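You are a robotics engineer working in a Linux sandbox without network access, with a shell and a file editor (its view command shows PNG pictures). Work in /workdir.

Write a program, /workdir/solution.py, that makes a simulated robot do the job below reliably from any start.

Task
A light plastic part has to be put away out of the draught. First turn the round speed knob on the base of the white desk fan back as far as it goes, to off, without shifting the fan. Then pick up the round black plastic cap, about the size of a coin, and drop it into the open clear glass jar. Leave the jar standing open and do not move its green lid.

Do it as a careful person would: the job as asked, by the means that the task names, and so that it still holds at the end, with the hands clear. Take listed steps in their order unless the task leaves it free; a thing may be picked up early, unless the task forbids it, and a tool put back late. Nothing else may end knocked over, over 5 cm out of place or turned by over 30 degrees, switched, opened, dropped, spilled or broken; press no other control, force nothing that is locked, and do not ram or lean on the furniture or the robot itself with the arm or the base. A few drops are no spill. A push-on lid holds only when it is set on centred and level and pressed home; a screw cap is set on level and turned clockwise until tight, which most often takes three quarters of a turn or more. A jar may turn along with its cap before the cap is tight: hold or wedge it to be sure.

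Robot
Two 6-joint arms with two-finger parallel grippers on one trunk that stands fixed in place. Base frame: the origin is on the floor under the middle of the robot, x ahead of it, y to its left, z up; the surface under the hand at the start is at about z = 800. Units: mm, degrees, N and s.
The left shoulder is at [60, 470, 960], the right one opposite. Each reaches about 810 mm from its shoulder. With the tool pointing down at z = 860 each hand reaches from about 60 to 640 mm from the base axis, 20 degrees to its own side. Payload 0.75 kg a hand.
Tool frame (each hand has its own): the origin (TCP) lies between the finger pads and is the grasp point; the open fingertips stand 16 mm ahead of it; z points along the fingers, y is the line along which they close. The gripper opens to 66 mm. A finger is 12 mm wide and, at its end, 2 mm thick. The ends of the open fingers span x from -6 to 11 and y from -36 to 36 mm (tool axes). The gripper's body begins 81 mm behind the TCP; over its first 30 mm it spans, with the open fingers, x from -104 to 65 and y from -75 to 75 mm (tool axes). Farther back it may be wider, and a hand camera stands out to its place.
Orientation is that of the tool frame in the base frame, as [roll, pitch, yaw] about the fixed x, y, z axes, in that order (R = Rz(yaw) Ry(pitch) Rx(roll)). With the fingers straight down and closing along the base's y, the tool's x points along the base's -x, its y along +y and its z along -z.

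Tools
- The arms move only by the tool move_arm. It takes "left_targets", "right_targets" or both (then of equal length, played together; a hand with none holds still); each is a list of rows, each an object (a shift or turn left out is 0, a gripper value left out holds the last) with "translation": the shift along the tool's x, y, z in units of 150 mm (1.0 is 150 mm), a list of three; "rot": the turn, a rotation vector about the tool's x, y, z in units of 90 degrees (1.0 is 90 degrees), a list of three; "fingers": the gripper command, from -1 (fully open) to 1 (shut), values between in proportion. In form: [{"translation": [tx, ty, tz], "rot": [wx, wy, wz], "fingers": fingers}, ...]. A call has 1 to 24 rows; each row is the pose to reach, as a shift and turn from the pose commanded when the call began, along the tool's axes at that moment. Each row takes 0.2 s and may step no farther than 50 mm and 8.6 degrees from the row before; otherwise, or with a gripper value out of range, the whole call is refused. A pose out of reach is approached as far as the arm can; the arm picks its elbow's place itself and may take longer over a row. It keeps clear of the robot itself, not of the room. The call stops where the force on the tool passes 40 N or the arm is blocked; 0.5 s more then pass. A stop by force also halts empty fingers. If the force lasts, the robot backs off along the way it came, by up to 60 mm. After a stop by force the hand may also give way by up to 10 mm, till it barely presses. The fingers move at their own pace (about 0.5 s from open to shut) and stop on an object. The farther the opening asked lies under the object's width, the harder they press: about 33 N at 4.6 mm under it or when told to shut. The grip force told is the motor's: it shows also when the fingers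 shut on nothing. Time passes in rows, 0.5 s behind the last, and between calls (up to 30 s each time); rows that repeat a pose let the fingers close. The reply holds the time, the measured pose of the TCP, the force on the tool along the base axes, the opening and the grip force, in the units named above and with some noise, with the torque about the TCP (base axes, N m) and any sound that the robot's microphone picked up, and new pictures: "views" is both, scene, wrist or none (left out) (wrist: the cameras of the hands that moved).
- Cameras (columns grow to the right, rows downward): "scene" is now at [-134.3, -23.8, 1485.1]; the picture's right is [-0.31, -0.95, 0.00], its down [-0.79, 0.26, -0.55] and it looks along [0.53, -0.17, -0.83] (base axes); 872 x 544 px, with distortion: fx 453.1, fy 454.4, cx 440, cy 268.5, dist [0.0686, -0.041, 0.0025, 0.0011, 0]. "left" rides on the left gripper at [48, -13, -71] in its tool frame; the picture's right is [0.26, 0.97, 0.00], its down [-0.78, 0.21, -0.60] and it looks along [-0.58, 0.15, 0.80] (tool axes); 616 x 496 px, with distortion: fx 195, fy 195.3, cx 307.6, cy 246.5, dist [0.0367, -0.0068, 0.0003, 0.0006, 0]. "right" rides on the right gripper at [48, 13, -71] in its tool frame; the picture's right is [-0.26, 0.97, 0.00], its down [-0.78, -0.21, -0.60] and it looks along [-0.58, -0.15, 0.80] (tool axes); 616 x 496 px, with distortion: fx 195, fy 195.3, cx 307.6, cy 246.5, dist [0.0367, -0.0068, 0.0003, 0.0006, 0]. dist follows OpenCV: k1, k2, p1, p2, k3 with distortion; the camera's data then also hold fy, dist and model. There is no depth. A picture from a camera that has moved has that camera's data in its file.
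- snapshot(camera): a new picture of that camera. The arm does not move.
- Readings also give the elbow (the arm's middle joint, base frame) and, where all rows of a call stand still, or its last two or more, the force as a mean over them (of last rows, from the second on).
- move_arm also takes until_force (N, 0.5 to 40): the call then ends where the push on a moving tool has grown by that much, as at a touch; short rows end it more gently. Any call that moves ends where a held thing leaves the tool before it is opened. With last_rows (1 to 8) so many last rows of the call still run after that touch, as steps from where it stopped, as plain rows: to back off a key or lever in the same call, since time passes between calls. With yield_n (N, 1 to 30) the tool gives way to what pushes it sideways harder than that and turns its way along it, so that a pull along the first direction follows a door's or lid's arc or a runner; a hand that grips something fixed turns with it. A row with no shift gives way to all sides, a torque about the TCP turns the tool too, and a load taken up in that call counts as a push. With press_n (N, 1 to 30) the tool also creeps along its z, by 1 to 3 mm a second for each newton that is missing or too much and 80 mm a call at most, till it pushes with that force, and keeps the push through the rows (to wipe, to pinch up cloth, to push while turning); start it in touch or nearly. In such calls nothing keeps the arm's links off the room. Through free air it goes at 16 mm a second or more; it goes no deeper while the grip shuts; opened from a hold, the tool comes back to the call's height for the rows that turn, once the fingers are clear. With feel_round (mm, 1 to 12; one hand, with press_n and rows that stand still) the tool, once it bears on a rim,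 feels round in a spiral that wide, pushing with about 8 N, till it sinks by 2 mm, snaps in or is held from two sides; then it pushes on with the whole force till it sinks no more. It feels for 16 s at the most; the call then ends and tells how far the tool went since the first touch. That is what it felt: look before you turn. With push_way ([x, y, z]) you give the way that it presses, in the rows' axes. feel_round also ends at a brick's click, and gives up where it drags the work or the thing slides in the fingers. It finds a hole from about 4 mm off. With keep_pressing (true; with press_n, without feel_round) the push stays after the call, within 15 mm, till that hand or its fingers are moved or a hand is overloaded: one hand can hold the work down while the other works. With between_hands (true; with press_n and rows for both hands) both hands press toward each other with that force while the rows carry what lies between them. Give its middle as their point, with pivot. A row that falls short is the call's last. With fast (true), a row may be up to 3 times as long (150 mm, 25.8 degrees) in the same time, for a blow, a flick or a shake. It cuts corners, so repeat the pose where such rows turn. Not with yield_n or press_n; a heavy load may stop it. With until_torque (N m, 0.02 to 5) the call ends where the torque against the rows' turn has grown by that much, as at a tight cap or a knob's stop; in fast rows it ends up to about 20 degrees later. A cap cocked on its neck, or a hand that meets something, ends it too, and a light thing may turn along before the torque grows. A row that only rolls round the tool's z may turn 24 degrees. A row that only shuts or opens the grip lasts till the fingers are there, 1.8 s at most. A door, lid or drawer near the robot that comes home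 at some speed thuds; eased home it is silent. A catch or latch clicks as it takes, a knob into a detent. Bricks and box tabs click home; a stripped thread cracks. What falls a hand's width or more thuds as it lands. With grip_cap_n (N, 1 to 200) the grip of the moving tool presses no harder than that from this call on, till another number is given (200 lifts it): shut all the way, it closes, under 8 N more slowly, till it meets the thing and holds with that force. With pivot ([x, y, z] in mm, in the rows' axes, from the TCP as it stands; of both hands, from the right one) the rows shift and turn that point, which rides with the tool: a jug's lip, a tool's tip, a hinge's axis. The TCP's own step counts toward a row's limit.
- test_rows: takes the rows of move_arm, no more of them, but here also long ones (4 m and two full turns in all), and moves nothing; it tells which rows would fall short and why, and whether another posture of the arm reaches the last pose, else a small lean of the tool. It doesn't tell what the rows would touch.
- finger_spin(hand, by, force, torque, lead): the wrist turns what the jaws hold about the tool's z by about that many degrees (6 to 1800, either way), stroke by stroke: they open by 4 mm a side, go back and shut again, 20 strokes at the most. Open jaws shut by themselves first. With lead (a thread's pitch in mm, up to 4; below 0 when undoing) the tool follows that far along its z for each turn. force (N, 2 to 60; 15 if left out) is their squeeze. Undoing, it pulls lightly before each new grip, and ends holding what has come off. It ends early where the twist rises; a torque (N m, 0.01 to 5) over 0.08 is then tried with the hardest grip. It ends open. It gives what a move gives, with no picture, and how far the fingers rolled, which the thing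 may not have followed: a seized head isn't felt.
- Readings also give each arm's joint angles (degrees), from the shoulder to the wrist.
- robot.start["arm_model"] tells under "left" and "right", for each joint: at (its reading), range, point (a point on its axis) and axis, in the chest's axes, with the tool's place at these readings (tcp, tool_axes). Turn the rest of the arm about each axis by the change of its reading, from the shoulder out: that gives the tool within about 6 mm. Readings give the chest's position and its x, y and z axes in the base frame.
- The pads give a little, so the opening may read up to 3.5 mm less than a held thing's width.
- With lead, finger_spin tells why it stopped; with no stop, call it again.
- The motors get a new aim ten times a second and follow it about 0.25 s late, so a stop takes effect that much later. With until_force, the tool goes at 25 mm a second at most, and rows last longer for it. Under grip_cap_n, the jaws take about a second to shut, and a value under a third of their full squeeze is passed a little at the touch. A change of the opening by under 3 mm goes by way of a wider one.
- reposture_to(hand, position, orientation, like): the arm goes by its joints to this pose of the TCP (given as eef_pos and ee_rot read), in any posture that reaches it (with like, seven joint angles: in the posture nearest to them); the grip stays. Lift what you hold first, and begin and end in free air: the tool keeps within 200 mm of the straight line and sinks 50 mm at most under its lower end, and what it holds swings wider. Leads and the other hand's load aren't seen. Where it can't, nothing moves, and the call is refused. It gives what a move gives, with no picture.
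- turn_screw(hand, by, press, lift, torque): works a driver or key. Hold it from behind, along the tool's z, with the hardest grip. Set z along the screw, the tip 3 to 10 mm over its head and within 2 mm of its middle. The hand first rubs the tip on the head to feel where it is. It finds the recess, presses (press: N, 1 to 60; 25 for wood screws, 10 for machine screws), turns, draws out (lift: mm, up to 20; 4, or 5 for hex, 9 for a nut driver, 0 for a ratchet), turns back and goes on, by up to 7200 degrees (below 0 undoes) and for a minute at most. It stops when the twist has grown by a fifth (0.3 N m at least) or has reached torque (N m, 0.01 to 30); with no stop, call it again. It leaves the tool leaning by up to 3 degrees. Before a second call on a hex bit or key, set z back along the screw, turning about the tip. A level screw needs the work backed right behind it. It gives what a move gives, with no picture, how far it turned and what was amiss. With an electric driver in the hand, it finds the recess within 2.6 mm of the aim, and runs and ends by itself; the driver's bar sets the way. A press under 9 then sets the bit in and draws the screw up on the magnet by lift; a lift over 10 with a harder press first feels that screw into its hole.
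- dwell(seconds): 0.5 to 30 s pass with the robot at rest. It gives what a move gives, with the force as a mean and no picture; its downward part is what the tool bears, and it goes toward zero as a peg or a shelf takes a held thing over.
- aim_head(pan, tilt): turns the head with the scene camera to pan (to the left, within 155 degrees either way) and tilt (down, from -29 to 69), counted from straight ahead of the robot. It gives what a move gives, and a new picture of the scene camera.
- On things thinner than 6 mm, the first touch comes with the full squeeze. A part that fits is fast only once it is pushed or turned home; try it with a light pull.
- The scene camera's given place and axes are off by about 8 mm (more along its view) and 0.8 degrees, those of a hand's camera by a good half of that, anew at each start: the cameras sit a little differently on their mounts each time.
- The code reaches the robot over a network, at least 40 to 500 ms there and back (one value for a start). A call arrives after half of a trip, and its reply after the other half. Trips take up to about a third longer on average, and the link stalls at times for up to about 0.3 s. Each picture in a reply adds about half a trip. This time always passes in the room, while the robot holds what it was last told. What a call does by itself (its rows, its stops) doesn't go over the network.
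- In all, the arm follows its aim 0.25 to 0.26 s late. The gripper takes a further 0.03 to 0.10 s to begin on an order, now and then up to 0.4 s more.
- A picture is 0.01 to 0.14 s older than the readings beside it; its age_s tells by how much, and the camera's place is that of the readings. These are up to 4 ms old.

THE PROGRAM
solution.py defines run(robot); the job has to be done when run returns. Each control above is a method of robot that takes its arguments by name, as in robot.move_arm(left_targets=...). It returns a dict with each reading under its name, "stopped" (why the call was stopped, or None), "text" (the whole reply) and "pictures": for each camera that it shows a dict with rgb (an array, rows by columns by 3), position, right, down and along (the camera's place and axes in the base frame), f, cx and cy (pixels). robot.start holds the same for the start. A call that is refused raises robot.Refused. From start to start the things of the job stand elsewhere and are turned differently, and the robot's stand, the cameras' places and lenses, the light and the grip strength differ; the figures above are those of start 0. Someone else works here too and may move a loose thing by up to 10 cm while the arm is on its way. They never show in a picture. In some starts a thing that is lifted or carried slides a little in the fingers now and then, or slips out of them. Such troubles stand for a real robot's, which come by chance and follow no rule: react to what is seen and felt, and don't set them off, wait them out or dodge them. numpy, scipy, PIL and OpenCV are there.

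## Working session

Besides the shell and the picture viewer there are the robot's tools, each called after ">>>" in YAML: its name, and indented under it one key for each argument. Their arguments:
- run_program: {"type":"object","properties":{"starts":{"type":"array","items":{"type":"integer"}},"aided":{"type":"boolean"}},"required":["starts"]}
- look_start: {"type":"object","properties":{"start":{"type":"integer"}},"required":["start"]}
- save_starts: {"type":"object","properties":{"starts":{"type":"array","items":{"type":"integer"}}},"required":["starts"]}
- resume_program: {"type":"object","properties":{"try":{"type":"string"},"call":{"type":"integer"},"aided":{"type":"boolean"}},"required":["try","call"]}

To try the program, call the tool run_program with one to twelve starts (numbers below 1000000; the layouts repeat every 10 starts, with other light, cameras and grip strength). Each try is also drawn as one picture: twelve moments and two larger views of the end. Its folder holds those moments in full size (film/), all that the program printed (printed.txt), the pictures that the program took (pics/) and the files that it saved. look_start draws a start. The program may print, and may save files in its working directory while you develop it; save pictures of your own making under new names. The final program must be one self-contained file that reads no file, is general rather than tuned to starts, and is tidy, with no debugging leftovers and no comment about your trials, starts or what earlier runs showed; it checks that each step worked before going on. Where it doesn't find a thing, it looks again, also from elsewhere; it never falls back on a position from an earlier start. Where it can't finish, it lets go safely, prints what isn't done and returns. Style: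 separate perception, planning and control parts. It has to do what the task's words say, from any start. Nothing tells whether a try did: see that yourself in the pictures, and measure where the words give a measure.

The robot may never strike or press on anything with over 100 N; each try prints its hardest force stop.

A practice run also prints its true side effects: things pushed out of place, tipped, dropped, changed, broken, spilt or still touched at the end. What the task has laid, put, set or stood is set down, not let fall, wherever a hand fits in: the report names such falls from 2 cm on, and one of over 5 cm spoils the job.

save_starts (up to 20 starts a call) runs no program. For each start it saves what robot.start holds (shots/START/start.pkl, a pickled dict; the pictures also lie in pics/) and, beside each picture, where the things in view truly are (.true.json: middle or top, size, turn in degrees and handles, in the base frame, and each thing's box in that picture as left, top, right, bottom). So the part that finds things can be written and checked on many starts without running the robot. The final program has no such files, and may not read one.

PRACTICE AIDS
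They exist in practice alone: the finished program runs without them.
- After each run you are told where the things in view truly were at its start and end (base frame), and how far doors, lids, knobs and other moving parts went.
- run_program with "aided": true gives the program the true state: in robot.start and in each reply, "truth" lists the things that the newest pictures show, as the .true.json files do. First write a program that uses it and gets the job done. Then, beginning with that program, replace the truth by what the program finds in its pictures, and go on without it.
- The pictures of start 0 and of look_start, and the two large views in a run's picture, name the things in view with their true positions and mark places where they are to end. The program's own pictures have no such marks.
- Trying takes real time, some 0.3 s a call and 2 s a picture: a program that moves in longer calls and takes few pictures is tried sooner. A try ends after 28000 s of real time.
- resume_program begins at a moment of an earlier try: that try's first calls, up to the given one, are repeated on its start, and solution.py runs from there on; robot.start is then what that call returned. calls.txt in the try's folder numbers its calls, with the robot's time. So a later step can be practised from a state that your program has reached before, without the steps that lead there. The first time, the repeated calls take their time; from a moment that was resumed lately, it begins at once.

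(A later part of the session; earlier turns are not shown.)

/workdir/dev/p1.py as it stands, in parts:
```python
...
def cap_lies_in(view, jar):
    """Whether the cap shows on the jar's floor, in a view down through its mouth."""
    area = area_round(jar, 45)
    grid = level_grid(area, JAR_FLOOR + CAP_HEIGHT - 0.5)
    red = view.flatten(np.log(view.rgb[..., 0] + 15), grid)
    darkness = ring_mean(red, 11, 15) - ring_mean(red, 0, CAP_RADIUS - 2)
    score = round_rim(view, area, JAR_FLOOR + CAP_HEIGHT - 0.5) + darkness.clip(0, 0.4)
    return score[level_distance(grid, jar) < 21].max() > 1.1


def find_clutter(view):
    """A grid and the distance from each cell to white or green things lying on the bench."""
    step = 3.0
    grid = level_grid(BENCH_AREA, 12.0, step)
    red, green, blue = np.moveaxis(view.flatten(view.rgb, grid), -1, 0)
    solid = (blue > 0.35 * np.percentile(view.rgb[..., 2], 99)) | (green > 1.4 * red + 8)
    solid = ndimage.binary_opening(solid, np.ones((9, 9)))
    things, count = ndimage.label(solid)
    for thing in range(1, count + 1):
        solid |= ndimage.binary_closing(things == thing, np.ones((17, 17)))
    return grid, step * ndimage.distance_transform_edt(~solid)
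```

```bash
cd /workdir/dev; sed -n 1,420p p3.py
```

```text
# ======================================================================================
# Control
# ======================================================================================

class Arm:
    """Moves one arm in the frame of its own readings."""

    MOST_ROWS = 24

    def __init__(self, robot, side):
        self.robot, self.side, self.reply = robot, side, robot.start
        self.aim = self.reading()

    def reading(self):
        """The TCP's place and axes."""
        angles = self.reply[f"{self.side}_ee_rot"]
        return (np.array(self.reply[f"{self.side}_eef_pos"], float),
                Rotation.from_euler("xyz", angles, degrees=True).as_matrix())

    @property
    def opening(self):
        return float(self.reply[f"{self.side}_grip_width"])

    def _send(self, frames, opening=None, **options):
        place, axes = self.aim
        rows = [{"translation": ((p - place) @ axes / 150).tolist(),
                 "rot": (turn_vector(axes.T @ a) / 90).tolist()} for p, a in frames]
        if opening is not None:
            rows[0]["fingers"] = float(np.clip(1 - 2 * opening / FULL_OPENING, -1, 1))
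        self.reply = self.robot.move_arm(**{f"{self.side}_targets": rows}, **options)
        self.aim = frames[-1]
        if self.reply["stopped"] or "out of reach" in self.reply["text"]:
            self.aim = self.reading()
            raise NotDone(f"a move ended early ({self.reply['stopped'] or 'out of reach'})")

    def follow(self, frames, step=33.0, opening=None):
        """Command (place, axes) frames on straight legs, `step` mm a row at the most."""
        rows = subdivide([self.aim] + frames, step)
        for first in range(0, len(rows), self.MOST_ROWS):
            self._send(rows[first:first + self.MOST_ROWS], opening)

    def set_fingers(self, opening, **options):
        self._send([self.aim], opening, **options)

    def picture(self):
        self._send([self.aim], views="wrist")
        return self.reply["pictures"][self.side]


class RightArm(Arm):
    """The working arm.  A joint stays put while its command is within a band round it, so the
    command is led to that edge of the band toward which the joint has to go."""

    BAND_MIDDLE = np.array([0.0, -0.85, 0.2, 0.0, 0.0, 0.0])
    HALF_BAND = np.array([0.2, 1.0, 0.35, 0.25, 0.3, 0.25])
    LEAST_CHANGE = np.array([0.05, 0.1, 0.1, 0.15, 0.15, 0.3])

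    def __init__(self, robot):
        super().__init__(robot, "right")
        self.middle = self.BAND_MIDDLE

    def lead(self, frames, step):
        joints = joints_of(*self.reading())
        lead = np.clip(joints_of(*self.aim) - joints, self.BAND_MIDDLE - self.HALF_BAND - 1.5,
                       self.BAND_MIDDLE + self.HALF_BAND + 1.5)
        self.middle = np.clip(self.middle, lead - self.HALF_BAND, lead + self.HALF_BAND)
        commands = []
        for frame in subdivide([self.reading()] + frames, step):
            wanted = joints_of(*frame)
            change = wanted - joints
            moving = np.abs(change) > self.LEAST_CHANGE
            self.middle += (self.BAND_MIDDLE - self.middle) * np.minimum(np.abs(change) / 10, 1)
            lead = np.where(moving, self.middle + np.sign(change) * self.HALF_BAND, lead)
            joints = np.where(moving, wanted, joints)
            commands.append(frame_of(wanted + lead))
        self.follow(commands)


class GuidedHand:
    """The right hand, steered in the bench map's frame with the help of its camera."""

    def __init__(self, arm, bench):
        self.arm, self.bench = arm, bench
        self.offset, self.twist = np.zeros(3), np.eye(3)    # from the readings to the truth
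        self.mount = HAND_CAMERA - TIP
        self.finger_views = []
        self.ever_located = False
        self.located = False

    def frame(self):
        """The true tip point and tool axes."""
        place, axes = self.arm.reading()
        return place + axes @ TIP + self.offset, self.twist @ axes

    def pose(self):
        return pose_of(*self.frame())

    def miss(self, pose):
        return self.frame()[0] - pose[:3]

    def look(self, calibrate=False):
        """Take a picture, locate it on the bench and so learn where the hand truly is."""
        view = View(self.arm.picture())
        read_place, read_axes = self.arm.reading()
        mount_axes = read_axes.T @ view.axes
        if calibrate:
            self.finger_views = self.finger_views[:6] + [(view, self.arm.opening)]
            self.mount = measure_mount(self.finger_views, mount_axes)
        hide_fingers(view, self.arm.opening, self.mount, mount_axes)
        tip, axes = self.frame()
        view.place, view.axes = tip + axes @ self.mount, axes @ mount_axes
        self.located = self.bench.locate(view, level_map=not self.ever_located)
        if self.located:
            self.ever_located = True
            axes = view.axes @ mount_axes.T
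            self.twist = axes @ read_axes.T
            self.offset = view.place - axes @ self.mount - read_place - read_axes @ TIP
        return view

    def move(self, poses, step=30.0):
        axes = self.twist.T @ tool_axes(np.array(poses))
        self.arm.lead([(p[:3] - self.offset - a @ TIP, a) for p, a in zip(poses, axes)], step)

    def settle(self, pose, tolerance):
        """Go to a pose close by, again and again till the fingertips are there."""
        for _ in range(5):
            if np.linalg.norm(self.miss(pose)) > tolerance:
                self.move([pose], 12.0)


class Pilot:
    """Keeps the picture of the world up to date and takes the hand through it."""

    def __init__(self, robot):
        self.robot = robot
        self.left, self.arm = Arm(robot, "left"), RightArm(robot)
        self.hand = self.world = None

    def clear_the_view(self):
        """Draw both hands back, above the tall things, to their own sides."""
        upright = tool_axes(make_pose(np.zeros(3), 0, 0))
        place = self.left.reading()[0]
        if place[1] < 400:
            self.left.follow([(np.array([240, place[1] + 30, 1150]), upright),
                              (np.array([240, 470, 1170]), upright)])
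        place = self.arm.reading()[0]
        self.arm.follow([(np.array([210, place[1], min(place[2], 1150)]), upright),
                         (np.array([200, -400, 1100]), upright)], opening=FULL_OPENING)

    def survey(self):
        """Map the bench, find the fan and the jar, and measure the hand's own errors."""
        for pan, tilt in ((-10, 52), (-30, 48), (15, 48), (-10, 35)):
            self.robot.aim_head(pan=pan, tilt=tilt)
            scene = self._head_view()
            fan = find_fan(scene)
            if fan is not None:
                break
        else:
            raise NotDone("the fan is not to be seen")
        self.hand = GuidedHand(self.arm, BenchMap(scene))
        self.world = World(fan, find_jar(scene), find_clutter(scene), doubt=30.0)
        for pose in viewpoints(self.world, self.world.in_front_of_fan(), self.hand.pose(), 5):
            self.travel(pose, guided=False)
            self.hand.look(calibrate=True)
            if self.hand.located:
                break
        else:
            raise NotDone("the hand camera does not recognise the bench")
        self.world = World(find_fan(scene) or fan, find_jar(scene), find_clutter(scene))
        self.arm.set_fingers(KNOB_OPENING)
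        self.look(calibrate=True)
        if self.world.jar is None:
            self.search_jar(self.world.in_front_of_fan())

    def _head_view(self):
        return View(self.robot.snapshot(camera="scene")["pictures"]["scene"])

    def look_from_head(self):
        view, scene = self._head_view(), self.hand.bench.scene
        view.place, view.axes = scene.place, scene.axes
        return view

    def note_jar(self, view):
        known = self.world.jar
        jar = find_jar(view, BENCH_AREA if known is None else area_round(known, 180))
        self.jar_in_sight = jar is not None
        if self.jar_in_sight:
            self.world.jar = jar
        return jar

    def look(self, calibrate=False):
        """A view of the hand camera; the jar is kept track of, by the head if need be."""
        view = self.hand.look(calibrate)
        self.world.arm_offset = self.hand.offset
        if self.note_jar(view) is None:
            self.note_jar(self.look_from_head())
        return view

    def search(self, spot, near, count):
        """Look from one place after another till `spot` finds its thing in a view."""
        for pose in viewpoints(self.world, near, self.hand.pose(), count):
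            self.travel(pose)
            found = spot(self.look())
            if found is not None:
                return found
        return None

    def search_jar(self, near):
        if self.search(self.note_jar, near, 7) is None:
            raise NotDone("the jar is not to be seen")

    def travel(self, goal, guided=True):
        """Go to a pose round the obstacles; the tighter or lower the way, the more often look."""
        opening, jar = self.arm.opening, self.world.jar
        path = plan_path(self.world, self.hand.pose(), goal, opening)
        poses = np.vstack([np.linspace(a, b, int(pose_distance(a, b) / 22) + 2)[1:]
                           for a, b in zip(path, path[1:])])
        while True:
            room = self.world.clearance(poses, opening)
            blind = np.maximum(12 * (room - 6), 40)
            blind = np.where(depth_below_rim(poses) > 0, np.minimum(blind, 70), blind)
            unsure = np.flatnonzero(guided & (pose_distance(poses, self.hand.pose()) > blind))
            count = max(unsure[0], 1) if len(unsure) else len(poses)
            leg, poses = poses[:count], poses[count:]
            self.hand.move(leg, 30 if room[:count].min() > 20 else 12)
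            self.hand.settle(leg[-1], max(room[count - 1] / 4, 3))
            if not len(poses):
                return
            self.look()
            if jar is not None and level_distance(jar, self.world.jar) > 15:
                raise NotDone("the jar has been moved")

    def withdraw(self):
        """Bring the hand up and clear of everything."""
        poses = high_poses(self.world)
        self.travel(poses[np.argmin(pose_distance(poses, self.hand.pose()) - 2 * poses[:, 2])])


class FanStep:
    """Turns the knob anticlockwise in short strokes till it stays behind at its stop."""

    GRIP = 7.0          # N: the fingers slip on the knob before the fan turns
    OVERRUN = 10.0      # how far the fingers go on past the knob's stop

    def __init__(self, pilot):
        self.pilot, self.hand, self.arm, self.world = pilot, pilot.hand, pilot.arm, pilot.world
        self.fan = pilot.world.fan
        self.first_place = None

    def shift(self):
        return level_distance(self.fan.knob, self.first_place)

    def read_knob(self, reach=8.0, calibrate=False):
        """Look at the knob, note its place and tell how far it is from off."""
        for wider in (1, 2):
            found = measure_knob(self.pilot.look(calibrate), self.fan.knob, reach * wider)
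            if found:
                self.fan.knob, pointer = found
                if self.first_place is None:
                    self.first_place = self.fan.knob
                return self.fan.angle_to_off(pointer)
        raise NotDone("the fan's knob is not to be seen")

    def centre(self, yaw, lean):
        """Bring the open fingers evenly round the knob, and tell how far it is from off."""
        for _ in range(4):
            self.hand.settle(knob_pose(self.fan, yaw, lean), 1.3)
            angle = self.read_knob()
            miss = np.abs(self.hand.miss(knob_pose(self.fan, yaw, lean)) @ self.hand.frame()[1])
            if np.all(miss < [2.5, 1.3, 2.5]):
                break
        if miss.max() > 4:
            raise NotDone("the fingers do not come to lie round the knob")
        return angle

    def swing(self, yaw, to_yaw, lean):
        yaws = np.linspace(yaw, to_yaw, int(abs(to_yaw - yaw) / 4) + 2)[1:]
        poses = knob_pose(self.fan, yaws, lean)
        if self.world.clearance(poses, KNOB_OPENING).min() < -3:
            raise NotDone("the jar has come into the hand's way")
        self.hand.move(poses, 20)

    def stroke(self, yaw, turn, lean):
        self.arm.set_fingers(0, grip_cap_n=self.GRIP)
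        if not 25 < self.arm.opening < 36:
            raise NotDone("the fingers did not shut on the knob")
        self.swing(yaw, yaw + turn, lean)
        self.arm.set_fingers(KNOB_OPENING)

    def attempt(self):
        self.arm.set_fingers(KNOB_OPENING)
        yaw, longest, lean = plan_strokes(self.world)
        self.pilot.travel(knob_pose(self.fan, yaw + longest / 2, lean, back=22))
        self.read_knob(reach=15, calibrate=True)
        yaw, longest, lean = plan_strokes(self.world)
        self.pilot.travel(knob_pose(self.fan, yaw, lean, back=2), guided=False)
        for _ in range(int(130 / longest) + 4):
            before = self.centre(yaw, lean)
            turn = min(longest, max(before, 0) + self.OVERRUN)
            self.stroke(yaw, turn, lean)
            after = self.read_knob()
            if after < 8 and abs(before - after) < 3:
                break
            self.swing(yaw + turn, yaw, lean)
        else:
            raise NotDone("the knob does not go to its stop")
        self.pilot.travel(knob_pose(self.fan, yaw + longest / 2, lean, back=22), guided=False)
        if self.read_knob() > after + 3:
            raise NotDone("the knob has not stayed at its stop")


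class CapStep:
    """Finds the cap, picks it up, drops it into the jar and looks that it lies there."""

    GRIP = 20.0         # N

    def __init__(self, pilot):
        self.pilot, self.hand, self.arm, self.world = pilot, pilot.hand, pilot.arm, pilot.world
        self.doubted = []       # places where the cap seemed to be and was not
        self.grasp = None       # the pose in which it was picked up
        self.held = None        # where it lies in the fingers, while they hold it
        self.cap = self.world.in_front_of_fan()     # where it is thought to be
        self.spot(self.hand.bench.scene)

    def spot(self, view, reach=260):
        cap = find_cap(view, area_round(self.cap, reach), self.world.in_the_open, self.doubted)
        if cap is not None:
            self.cap = cap
        return cap

    def holding(self):
        """Whether the cap is in the fingers; if it has just left them, note where."""
        if self.held is not None and not 5 < self.arm.opening < 23:
            self.held, self.cap = None, self.hand.frame()[0]
        return self.held is not None

    def check_hold(self):
        if not self.holding():
            raise NotDone("the cap is not in the fingers")

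    def pick(self):
        """Come down on the cap by stages, looking at each, then grip it and lift it."""
        self.arm.set_fingers(CAP_OPENING)
        turn = choose_pose(self.world, grasp_pose(self.cap, *orientations_at(self.cap)),
                           (CAP_OPENING, 2 * CAP_RADIUS), np.linspace(0, CARRY_HEIGHT, 6),
                           self.hand.pose())[3:]
        self.pilot.travel(raised(grasp_pose(self.cap, *turn), CARRY_HEIGHT))
        jar = self.world.jar
        for height in (55.0, 15.0, 0.0, 0.0, 0.0, None):
            expected = self.cap
            if self.spot(self.pilot.look(), 130) is None or level_distance(self.cap, expected) > 12:
                self.doubted.append(expected)
                raise NotDone("the cap is not where it was seen")
            if level_distance(jar, self.world.jar) > 15:
                raise NotDone("the jar has been moved")
            self.grasp = grasp_pose(self.cap, *turn)
            if height is None or np.all(np.abs(self.hand.miss(self.grasp) + UP) < [2, 2, 2.5]):
                break
            self.hand.settle(raised(self.grasp, height), 1.5 + height / 6)
        self.arm.set_fingers(0, grip_cap_n=self.GRIP)
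        tip, axes = self.hand.frame()
        self.held = (self.cap - tip) @ axes * [1, 0, 1]
        if not self.holding():
            self.doubted.append(self.cap)
            raise NotDone("the fingers did not shut on the cap")
        self.hand.settle(raised(self.grasp, CARRY_HEIGHT), 10.0)

    def drop(self):
        """Bring the cap over the middle of the jar's mouth by stages and let it go."""
        self.check_hold()
        jar, held = self.world.jar, self.held
        pose = choose_pose(self.world, release_pose(jar, held, *orientations_at(jar)),
                           (self.arm.opening,), (8, 40), self.hand.pose())
        self.pilot.travel(raised(pose, 35))
        for height in (12.0, 0.0, 0.0, 0.0, 0.0):
            self.pilot.look()
            self.check_hold()
            if not self.pilot.jar_in_sight:
                self.pilot.search_jar(jar)
                raise NotDone("the jar was lost from sight")
            if level_distance(jar, self.world.jar) > 12:
                raise NotDone("the jar has been moved")
            pose = release_pose(self.world.jar, held, *pose[3:])
            if np.all(np.abs(self.hand.miss(pose) - 1.5 * UP) < [3.5, 3.5, 5.5]):
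                break
            self.hand.settle(raised(pose, height), 3.5)
        else:
            raise NotDone("the cap does not come to hang over the jar's mouth")
        self.held, self.cap = None, self.world.jar
        self.arm.set_fingers(RELEASE_OPENING)
        self.hand.move([raised(pose, 30)], 15)

    def in_jar(self):
        """Look down into the jar for the cap."""
        jar = self.world.jar
        self.pilot.travel(choose_pose(self.world, peering_pose(jar, *orientations_at(jar)),
                                      (self.arm.opening, CAP_OPENING), (0,), self.hand.pose()))
        self.arm.set_fingers(CAP_OPENING)
        view = self.pilot.look()
        if level_distance(jar, self.world.jar) > 12:
            raise NotDone("the jar has been moved")
        return self.pilot.jar_in_sight and cap_lies_in(view, self.world.jar)

    def attempt(self):
        if not self.holding():
            if level_distance(self.cap, self.world.jar) < JAR_RADIUS + 5 and self.in_jar():
                return
            if self.pilot.search(self.spot, self.cap, 8) is None:
                if self.grasp is not None and self.in_jar():
                    return
                self.doubted, self.cap = [], self.world.in_front_of_fan()
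                raise NotDone("the cap is not to be seen")
            self.pick()
        self.drop()
        if not self.in_jar():
            raise NotDone("the cap is not to be seen in the jar")

    def put_back(self):
```

```bash
cd /workdir/dev; sed -n '421,$p' p3.py; cat wrap.py; cat tr.sh
```

```text
        """Set the cap down where it was picked up, if it is still in the fingers."""
        if self.holding():
            self.pilot.travel(raised(self.grasp, 20))
            self.hand.settle(raised(self.grasp, 1), 2.0)
            self.arm.set_fingers(RELEASE_OPENING)


def persist(step, attempts):
    for left in reversed(range(attempts)):
        try:
            return step()
        except NotDone as trouble:
            if not left:
                raise
            print(f"Trying again, because {trouble}.")


def run(robot):
    pilot = Pilot(robot)
    to_do = ["the fan is not turned off", "the cap is not seen in the jar"]
    let_go = []
    try:
        persist(pilot.clear_the_view, 2)
        pilot.survey()
        fan_step = FanStep(pilot)
        let_go = [lambda: pilot.arm.set_fingers(KNOB_OPENING), pilot.withdraw]
        persist(fan_step.attempt, 6)
        to_do.pop(0)
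        print(f"The knob is at its stop, {fan_step.shift():.0f} mm from where it was first seen.")
        cap_step = CapStep(pilot)
        let_go = [cap_step.put_back, pilot.withdraw]
        persist(cap_step.attempt, 10)
        to_do.pop(0)
        print("The cap lies in the jar.")
    except (NotDone, robot.Refused) as trouble:
        print(f"Not done: {' and '.join(to_do)}, because {trouble}.")
    for step in let_go:
        try:
            persist(step, 3)
        except (NotDone, robot.Refused) as trouble:
            print(f"Not done: the hand is not free and clear, because {trouble}.")


# ---------------- DEV WRAPPER ----------------
import pickle as _pk, time as _time, traceback as _tb
np.set_printoptions(suppress=True, precision=1, linewidth=200)
_TR = open('trace.txt', 'w')
_print = print
def _tr(*a): _print(*a, file=_TR, flush=True)
def print(*a): _tr(*a); _print(*a)
_LOG = []; _TRUTH = {}; _JOB = []
class _Spy:
    def __init__(s, r):
        s._r = r; s.start = r.start; s.Refused = r.Refused; s._note(r.start)
    def _note(s, rep):
        for t in rep.get('truth') or []:
            _TRUTH[t['name']] = t
    def __getattr__(s, n):
        f = getattr(s._r, n)
        def g(**k):
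            rep = f(**k); s._note(rep)
            rows = k.get('right_targets') or k.get('left_targets') or []
            d = _TRUTH.get('desk fan speed dial', {}); c = _TRUTH.get('hinge cap', {}); j = _TRUTH.get('nut jar', {})
            st = [x.name for x in _tb.extract_stack() if x.filename == __file__][3:-1]
            pose = _JOB[0].hand.pose() if _JOB and _JOB[0].hand else ''
            _Spy.n = getattr(_Spy, 'n', 0) + 1
            _tr(_Spy.n, f"t={rep.get('time')}", '>'.join(x for x in st if not x.startswith('_') and x not in ('persist',))[-70:], len(rows), rep.get('right_eef_pos'), 'w', rep.get('right_grip_width'), 'F', rep.get('right_wrist_force'), rep.get('stopped') or '', rep.get('heard') or '',
                  *(('| knob', d.get('centre'), d.get('now'), 'cap', c.get('centre'), c.get('tilt'), 'jar', j.get('centre')) if rep.get('truth') else ()))
            return rep
        return g
_look = GuidedHand.look
def _look2(self, *a, **k):
    v = _look(self, *a, **k)
    _tr('     look', len(_LOG), 'located', self.located, 'pose', self.pose(), 'offset', self.offset, 'twist', turn_vector(self.twist), 'mount', self.mount + TIP)
    _LOG.append(dict(kind='hand', call=_Spy.n, view={**v.__dict__, 'rgb': v.rgb.astype(np.uint8), 'free': v.free.astype(np.uint8)}, truth=dict(_TRUTH), opening=self.arm.opening, frame=self.frame(), located=self.located, reading=self.arm.reading(), mount=self.mount,
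                     stack=[x.name for x in _tb.extract_stack() if x.filename == __file__]))
    return v
GuidedHand.look = _look2
_mk = measure_knob
def measure_knob(*a, **k):
    r = _mk(*a, **k); _tr('     knob', r and (r[0], round(wrap(270 - r[1]), 1))); return r
_lh = Job.look_from_head
def _lh2(self, *a, **k):
    v = _lh(self, *a, **k)
    _LOG.append(dict(kind='head', call=_Spy.n, view={**v.__dict__, 'rgb': v.rgb.astype(np.uint8), 'free': v.free.astype(np.uint8)}, truth=dict(_TRUTH), stack=[x.name for x in _tb.extract_stack() if x.filename == __file__]))
    return v
Job.look_from_head = _lh2
_sd = Arm._send
def _sd2(self, *a, **k):
    try: _sd(self, *a, **k)
    except Blocked:
        _tr('     TEXT', self.reply['text'][:400]); raise
    p, ax = self.reading()
    if len(a[0]) > 1: _tr('     lead', self.aim[0] - p, turn_vector(self.aim[1] @ ax.T))
Arm._send = _sd2
_ji = Job.__init__
def _ji2(self, *a):
    _ji(self, *a); _JOB.append(self)
Job.__init__ = _ji2
_run = run
def run(robot):
    try:
        _run(_Spy(robot))
    except Exception:
        print(_tb.format_exc())
    finally:
        j = _JOB[0]
        sc = j.hand and j.hand.bench.scene
        w = j.world
        _tr('world', w and (w.fan, w.jar))
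        _pk.dump(dict(log=_LOG, scene=sc and {**sc.__dict__, 'rgb': sc.rgb.astype(np.uint8), 'free': sc.free.astype(np.uint8)}, fan=w and dict(w.fan.__dict__), jar=w and w.jar), open('log.pkl', 'wb'))
#!/bin/bash
sed -e 's/\.0,/,/g; s/\.0\]/]/g; s/ mount.*//; s/switch_fan_off/sfo/; s/put_cap_away/pca/; s/located True//; s/  */ /g' -e '/^left_\|^right_/d' /workdir/runs/$1/trace.txt
```

View /tmp/m.png

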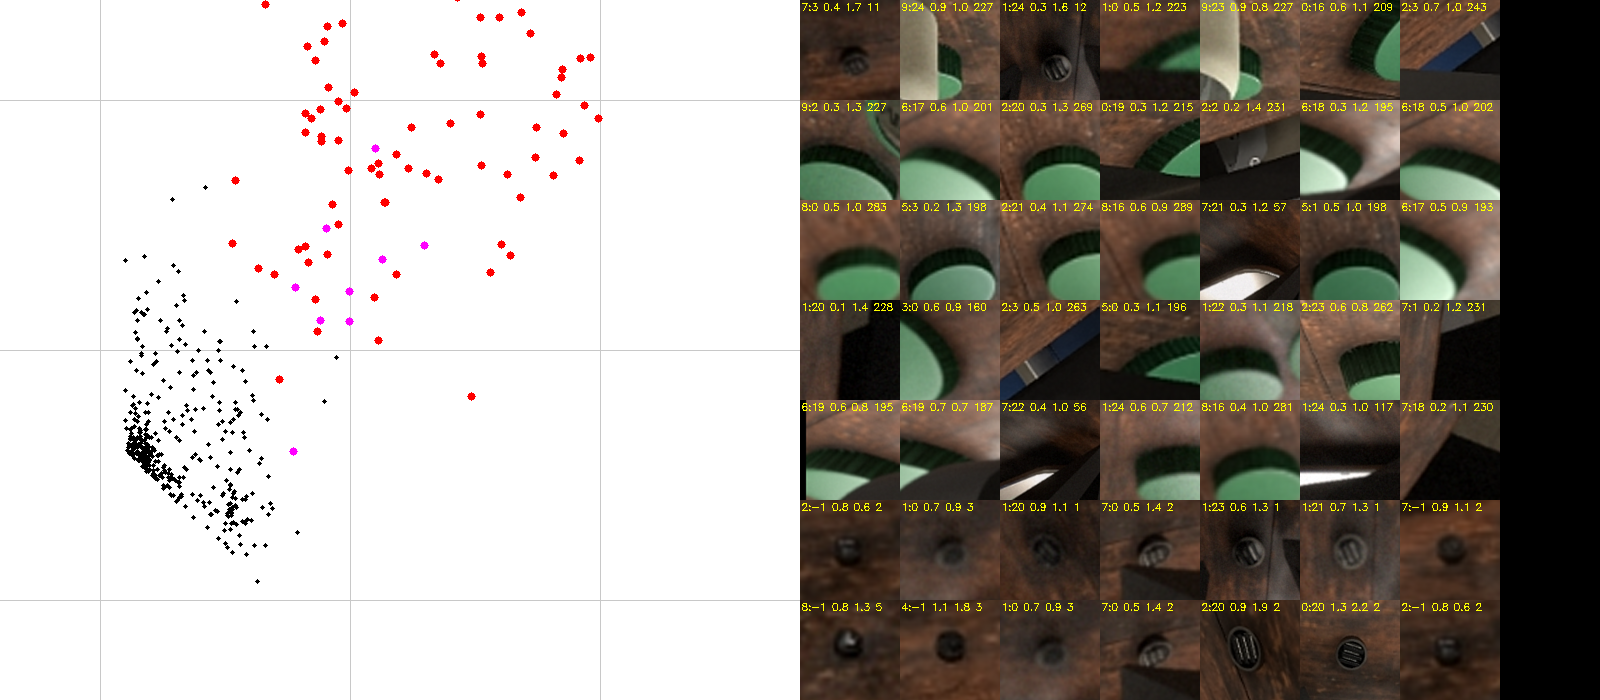

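```bash
cd /workdir/dev; cat t22.py; cat logs.py; cat common.py; sed -n 1,60p t14.py; ls /workdir/runs
```

```text
from logs import *
import sol,time,inspect
S=pickle.load(open('captruth.pkl','rb'));out=[]
src=inspect.getsource(sol.cap_lies_in).replace(' > 1.1','').replace('cap_lies_in','injar');exec(src)
for n in sorted({s['run'] for s in S}):
    D=load(n);last=None;W=World(Fan(**D['fan']),None,find_clutter(D['scene']));mid=W.in_front_of_fan();ij=[]
    for s in [dict(next(s for s in S if s['run']==n),i=-1)]+[s for s in S if s['run']==n]:
        v=D['scene'] if s['i']<0 else D['log'][s['i']]['view']
        if s['i']>=0 and ('switch_fan_off' in D['log'][s['i']]['stack'] or np.linalg.norm(last-v.place)<8 or D['log'][s['i']]['kind']=='head'): continue
        last=v.place;W.jar=s['jar']
        if level_distance(v.place,W.jar)<0.25*(v.place[2]-800): ij.append((s['i'],round(float(injar(v,W.jar)),2),bool(level_distance(s['cap'],W.jar)<30 and s['cap'][2]<820)))
        if s['cap'][2]>807: continue
        area=area_round(mid,260);grid=level_grid(area,5);hole=colour_hole(v,area);score=hole+round_rim(v,area,9.5)
        likely=(score>.7)&(hole>.1)&(score==ndimage.maximum_filter(score,25))&(ring_mean(v.flatten(v.free,grid),0,12)>.9)
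        for a,b in np.argwhere(likely):
            if W.in_the_open(grid[a,b],v.place):
                d=level_distance(grid[a,b],s['cap']);out.append((n,s['i'],d<10,hole[a,b],score[a,b]-hole[a,b],grid[a,b],d,0,crop(v,grid[a,b],30,100)))
    print(n,ij)
im=np.full((700,800,3),255,np.uint8)
for x in range(0,3): im[:,100+x*250]=200;im[600-x*250]=200
for o in out: cv2.circle(im,(int(100+o[3]*250),int(600-o[4]*250)),4 if o[2] else 2,((255,0,0) if o[1]>=0 else (255,0,255)) if o[2] else (0,0,0),-1)
F=sorted([o for o in out if not o[2]],key=lambda o:-o[3]-o[4])[:35];T=sorted([o for o in out if o[2]],key=lambda o:o[3]+o[4])[:7]+sorted([o for o in out if o[2]],key=lambda o:-o[6])[:7]
for o in F+T: cv2.putText(o[8],f'{o[0][-1]}:{o[1]} {o[3]:.1f} {o[4]:.1f} {o[6]:.0f}',(1,10),0,.33,(255,255,0),1)
print(np.percentile([o[6] for o in out if o[2]],[50,90,100]))
save('/tmp/m.png',mont([im,mont([o[8] for o in F+T],7)],2))
import pickle,glob,numpy as np
from sol import *
from common import *
np.set_printoptions(suppress=True,precision=1,linewidth=200)
def mk(d):
    v=View.__new__(View);v.__dict__=dict(d);v.rgb=v.rgb.astype(np.float32);v.free=v.free.astype(np.float32);return v
def load(name):
    D=pickle.load(open(f'/workdir/runs/{name}/log.pkl','rb'))
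    D['scene']=mk(D['scene'])
    for e in D['log']: e['view']=mk(e['view'])
    return D
def crop(v,p,mm=30,size=130):
    c=v.project(p);k=size/2/(mm*v.focal[0]/max(((p-v.place)@v.axes)[2],30))
    M=np.array([[k,0,size/2-k*c[0]],[0,k,size/2-k*c[1]]]);return cv2.warpAffine(v.rgb,M,(size,size),flags=2).clip(0,255).astype(np.uint8)
def true2map(D):
    A=[];B=[]
    for e in D['log']:
        if e['kind']!='hand' or 'drop_cap' not in e['stack']: continue
        j=find_jar(e['view'])
        if j is not None: A.append(e['truth']['nut jar']['centre'][:2]);B.append(j[:2]);break
    A.append(D['log'][-1]['truth']['desk fan speed dial']['centre'][:2]);B.append(D['fan']['knob'][:2])
    a=np.array(A)@[1,1j];b=np.array(B)@[1,1j];k=(b[1]-b[0])/(a[1]-a[0])
    def f(p):
        z=b[0]+k*(p[0]+1j*p[1]-a[0]);return np.array([z.real,z.imag,p[2]])
    return f,k
import json,glob,pickle,numpy as np,cv2
def truth(s):
    seen={}
    for c in ['scene','left','right']:
        j=json.load(open(f'/workdir/shots/{s}/pics/000_{c}.true.json'))
        for t in j['things']:
            n=t['name']
            if n=='lid' and t['size'][0]!=54: n='lid2'
            seen[n]=t
    return seen
def start(s): return pickle.load(open(f'/workdir/shots/{s}/start.pkl','rb'))
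def mont(ims,cols):
    h=max(i.shape[0] for i in ims);w=max(i.shape[1] for i in ims)
    rows=(len(ims)+cols-1)//cols
    M=np.zeros((rows*h,cols*w,3),np.uint8)
    for k,i in enumerate(ims):
        if i.ndim==2: i=np.dstack([i]*3)
        M[k//cols*h:k//cols*h+i.shape[0],k%cols*w:k%cols*w+i.shape[1]]=i
    return M
def save(p,rgb): cv2.imwrite(p,rgb[...,::-1] if rgb.ndim==3 else rgb)
import sol,time,pickle
from sol import *
from common import start,truth,save,mont
np.set_printoptions(suppress=True,precision=0,linewidth=200)
LAY={0:((480,-260),(407,-102),(293,-2)),1:((480,-210),(434,-59),(371,10)),2:((480,-260),(409,-166),(346,-53)),3:((480,-210),(416,-7),(302,-29)),4:((480,-260),(340,-132),(386,-43)),5:((530,-310),(342,-127),(433,-111)),6:((480,-210),(382,-45),(313,-39)),7:((530,-210),(479,-10),(397,79)),8:((530,-260),(420,-185),(391,-92)),9:((480,-260),(321,-117),(370,-11))}
def world(s):
    k,c,j=[np.array(x,float) for x in LAY[s]]
    g=level_grid(BENCH_AREA,12,3.);d=g[...,:2]-k
    solid=((abs(d[...,0]-78)<85)&(abs(d[...,1]-290)<110))|(np.hypot(d[...,0]+100,d[...,1]-390)<27)
    return World(Fan(at_height(k,48),90.),at_height(j,73),(g,3*ndimage.distance_transform_edt(~solid))),at_height(c,5)
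def pp(W,a,b,op,name):
    t=time.time()
    try: p=plan_path(W,a,b,op)
    except NotDone as e: print('   ',name,'FAIL',e);return
    P=np.vstack([np.linspace(x,y,20) for x,y in zip(p,p[1:])]);f,bo,st=W.assess(P,op)
    print('   ',name,len(p),'len',round(pose_distance(p[1:],p[:-1]).sum()),round(pose_distance(a,b)),'min',round(f.min()),round(bo.min()),round(st.max()),'t',round(time.time()-t,1))
if __name__=='__main__':
  st=start(0);a=Rotation.from_euler('xyz',st['right_ee_rot'],degrees=True).as_matrix();print(arm_posture(np.array(st['right_eef_pos'])+a@TIP,a),st['right_elbow'])
  for s in range(10):
    W,cap=world(s);vp=viewpoints(W);yaw,L,lean=plan_strokes(W)
    print(s,'vp',len(vp),vp[:,3],'strokes',yaw,L,lean,W.assess(knob_pose(W.fan,np.array([yaw,yaw+L/2,yaw+L]),lean),50))
    park=make_pose([197,-400,1084],0,0)
    pp(W,park,vp[0],66,'park->vp');pp(W,vp[0],knob_pose(W.fan,yaw+L/2,lean,22),50,'vp->knob');pp(W,knob_pose(W.fan,yaw+L/2,lean,22),knob_pose(W.fan,yaw,lean,4),50,'in');pp(W,knob_pose(W.fan,yaw+L/2,lean),vp[0],50,'out')
    g=choose_pose(W,grasp_pose(cap,*orientations_at(cap)),44,(0,30,60,100),vp[0]);print('    grasp',g,W.assess(g[None],44))
    pp(W,vp[0],raised(g,100),44,'vp->cap')
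    r=choose_pose(W,release_pose(W.jar,np.array([0,0,-3.]),*orientations_at(W.jar)),17,(8,40),g);print('    rel',r,W.assess(r[None],17))
    pp(W,raised(g,30),raised(r,35),17,'cap->jar')
002_start0
003_start0
004_start0
005_start0
006_start1
006_start2
006_start3
006_start4
006_start5
006_start6
006_start7
006_start8
006_start9
007_start1
007_start3
```

```bash
cd /workdir/dev; python - <<'E'
import re
s=open('p1.py').read()
old=s[s.index("    solid = (blue > 0.35"):s.index("    things, count = ndimage.label(solid)")]
new='''    white = blue > 0.35 * np.percentile(view.rgb[..., 2], 99)
    white, lid = (ndimage.binary_opening(mask, np.ones((9, 9)))
                  for mask in (white, green > 1.4 * red + 8))
    solid = white | ndimage.binary_dilation(lid, iterations=2)      # the lid's side is dark
'''
s=s.replace(old,new).replace(".max() > 1.1",".max() > 1.55")
open('p1.py','w').write(s)
E
cat p1.py p2.py p3.py > sol.py; sed -i "s/' > 1.1'/' > 1.55'/" t22.py; time python t22.py
```

```text
005_start0 [(24, 1.47, False), (25, 1.26, False), (27, 2.34, True)]
006_start1 [(28, 1.14, False), (32, 0.53, False)]
006_start2 [(1, 1.01, False), (27, 1.04, False), (28, 1.11, False), (29, 1.19, False), (30, 2.6, True)]
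006_start3 [(2, 0.78, False), (19, 1.05, False), (22, 2.54, True)]
006_start4 [(30, 1.28, False), (33, 1.88, True)]
006_start5 [(1, 1.08, False), (24, 1.22, False), (30, 0.96, False), (33, 2.52, True)]
006_start6 [(2, 0.86, False), (25, 1.7, True)]
006_start7 [(28, 1.96, True), (29, 1.88, True)]
006_start8 [(3, 0.93, False), (15, 0.93, False), (23, 2.29, True)]
006_start9 [(26, 1.06, False), (27, 1.25, False), (29, 1.92, True)]
[0.9 1.8 5.4]
real	0m55.306s
user	1m0.149s
sys	0m2.601s
```

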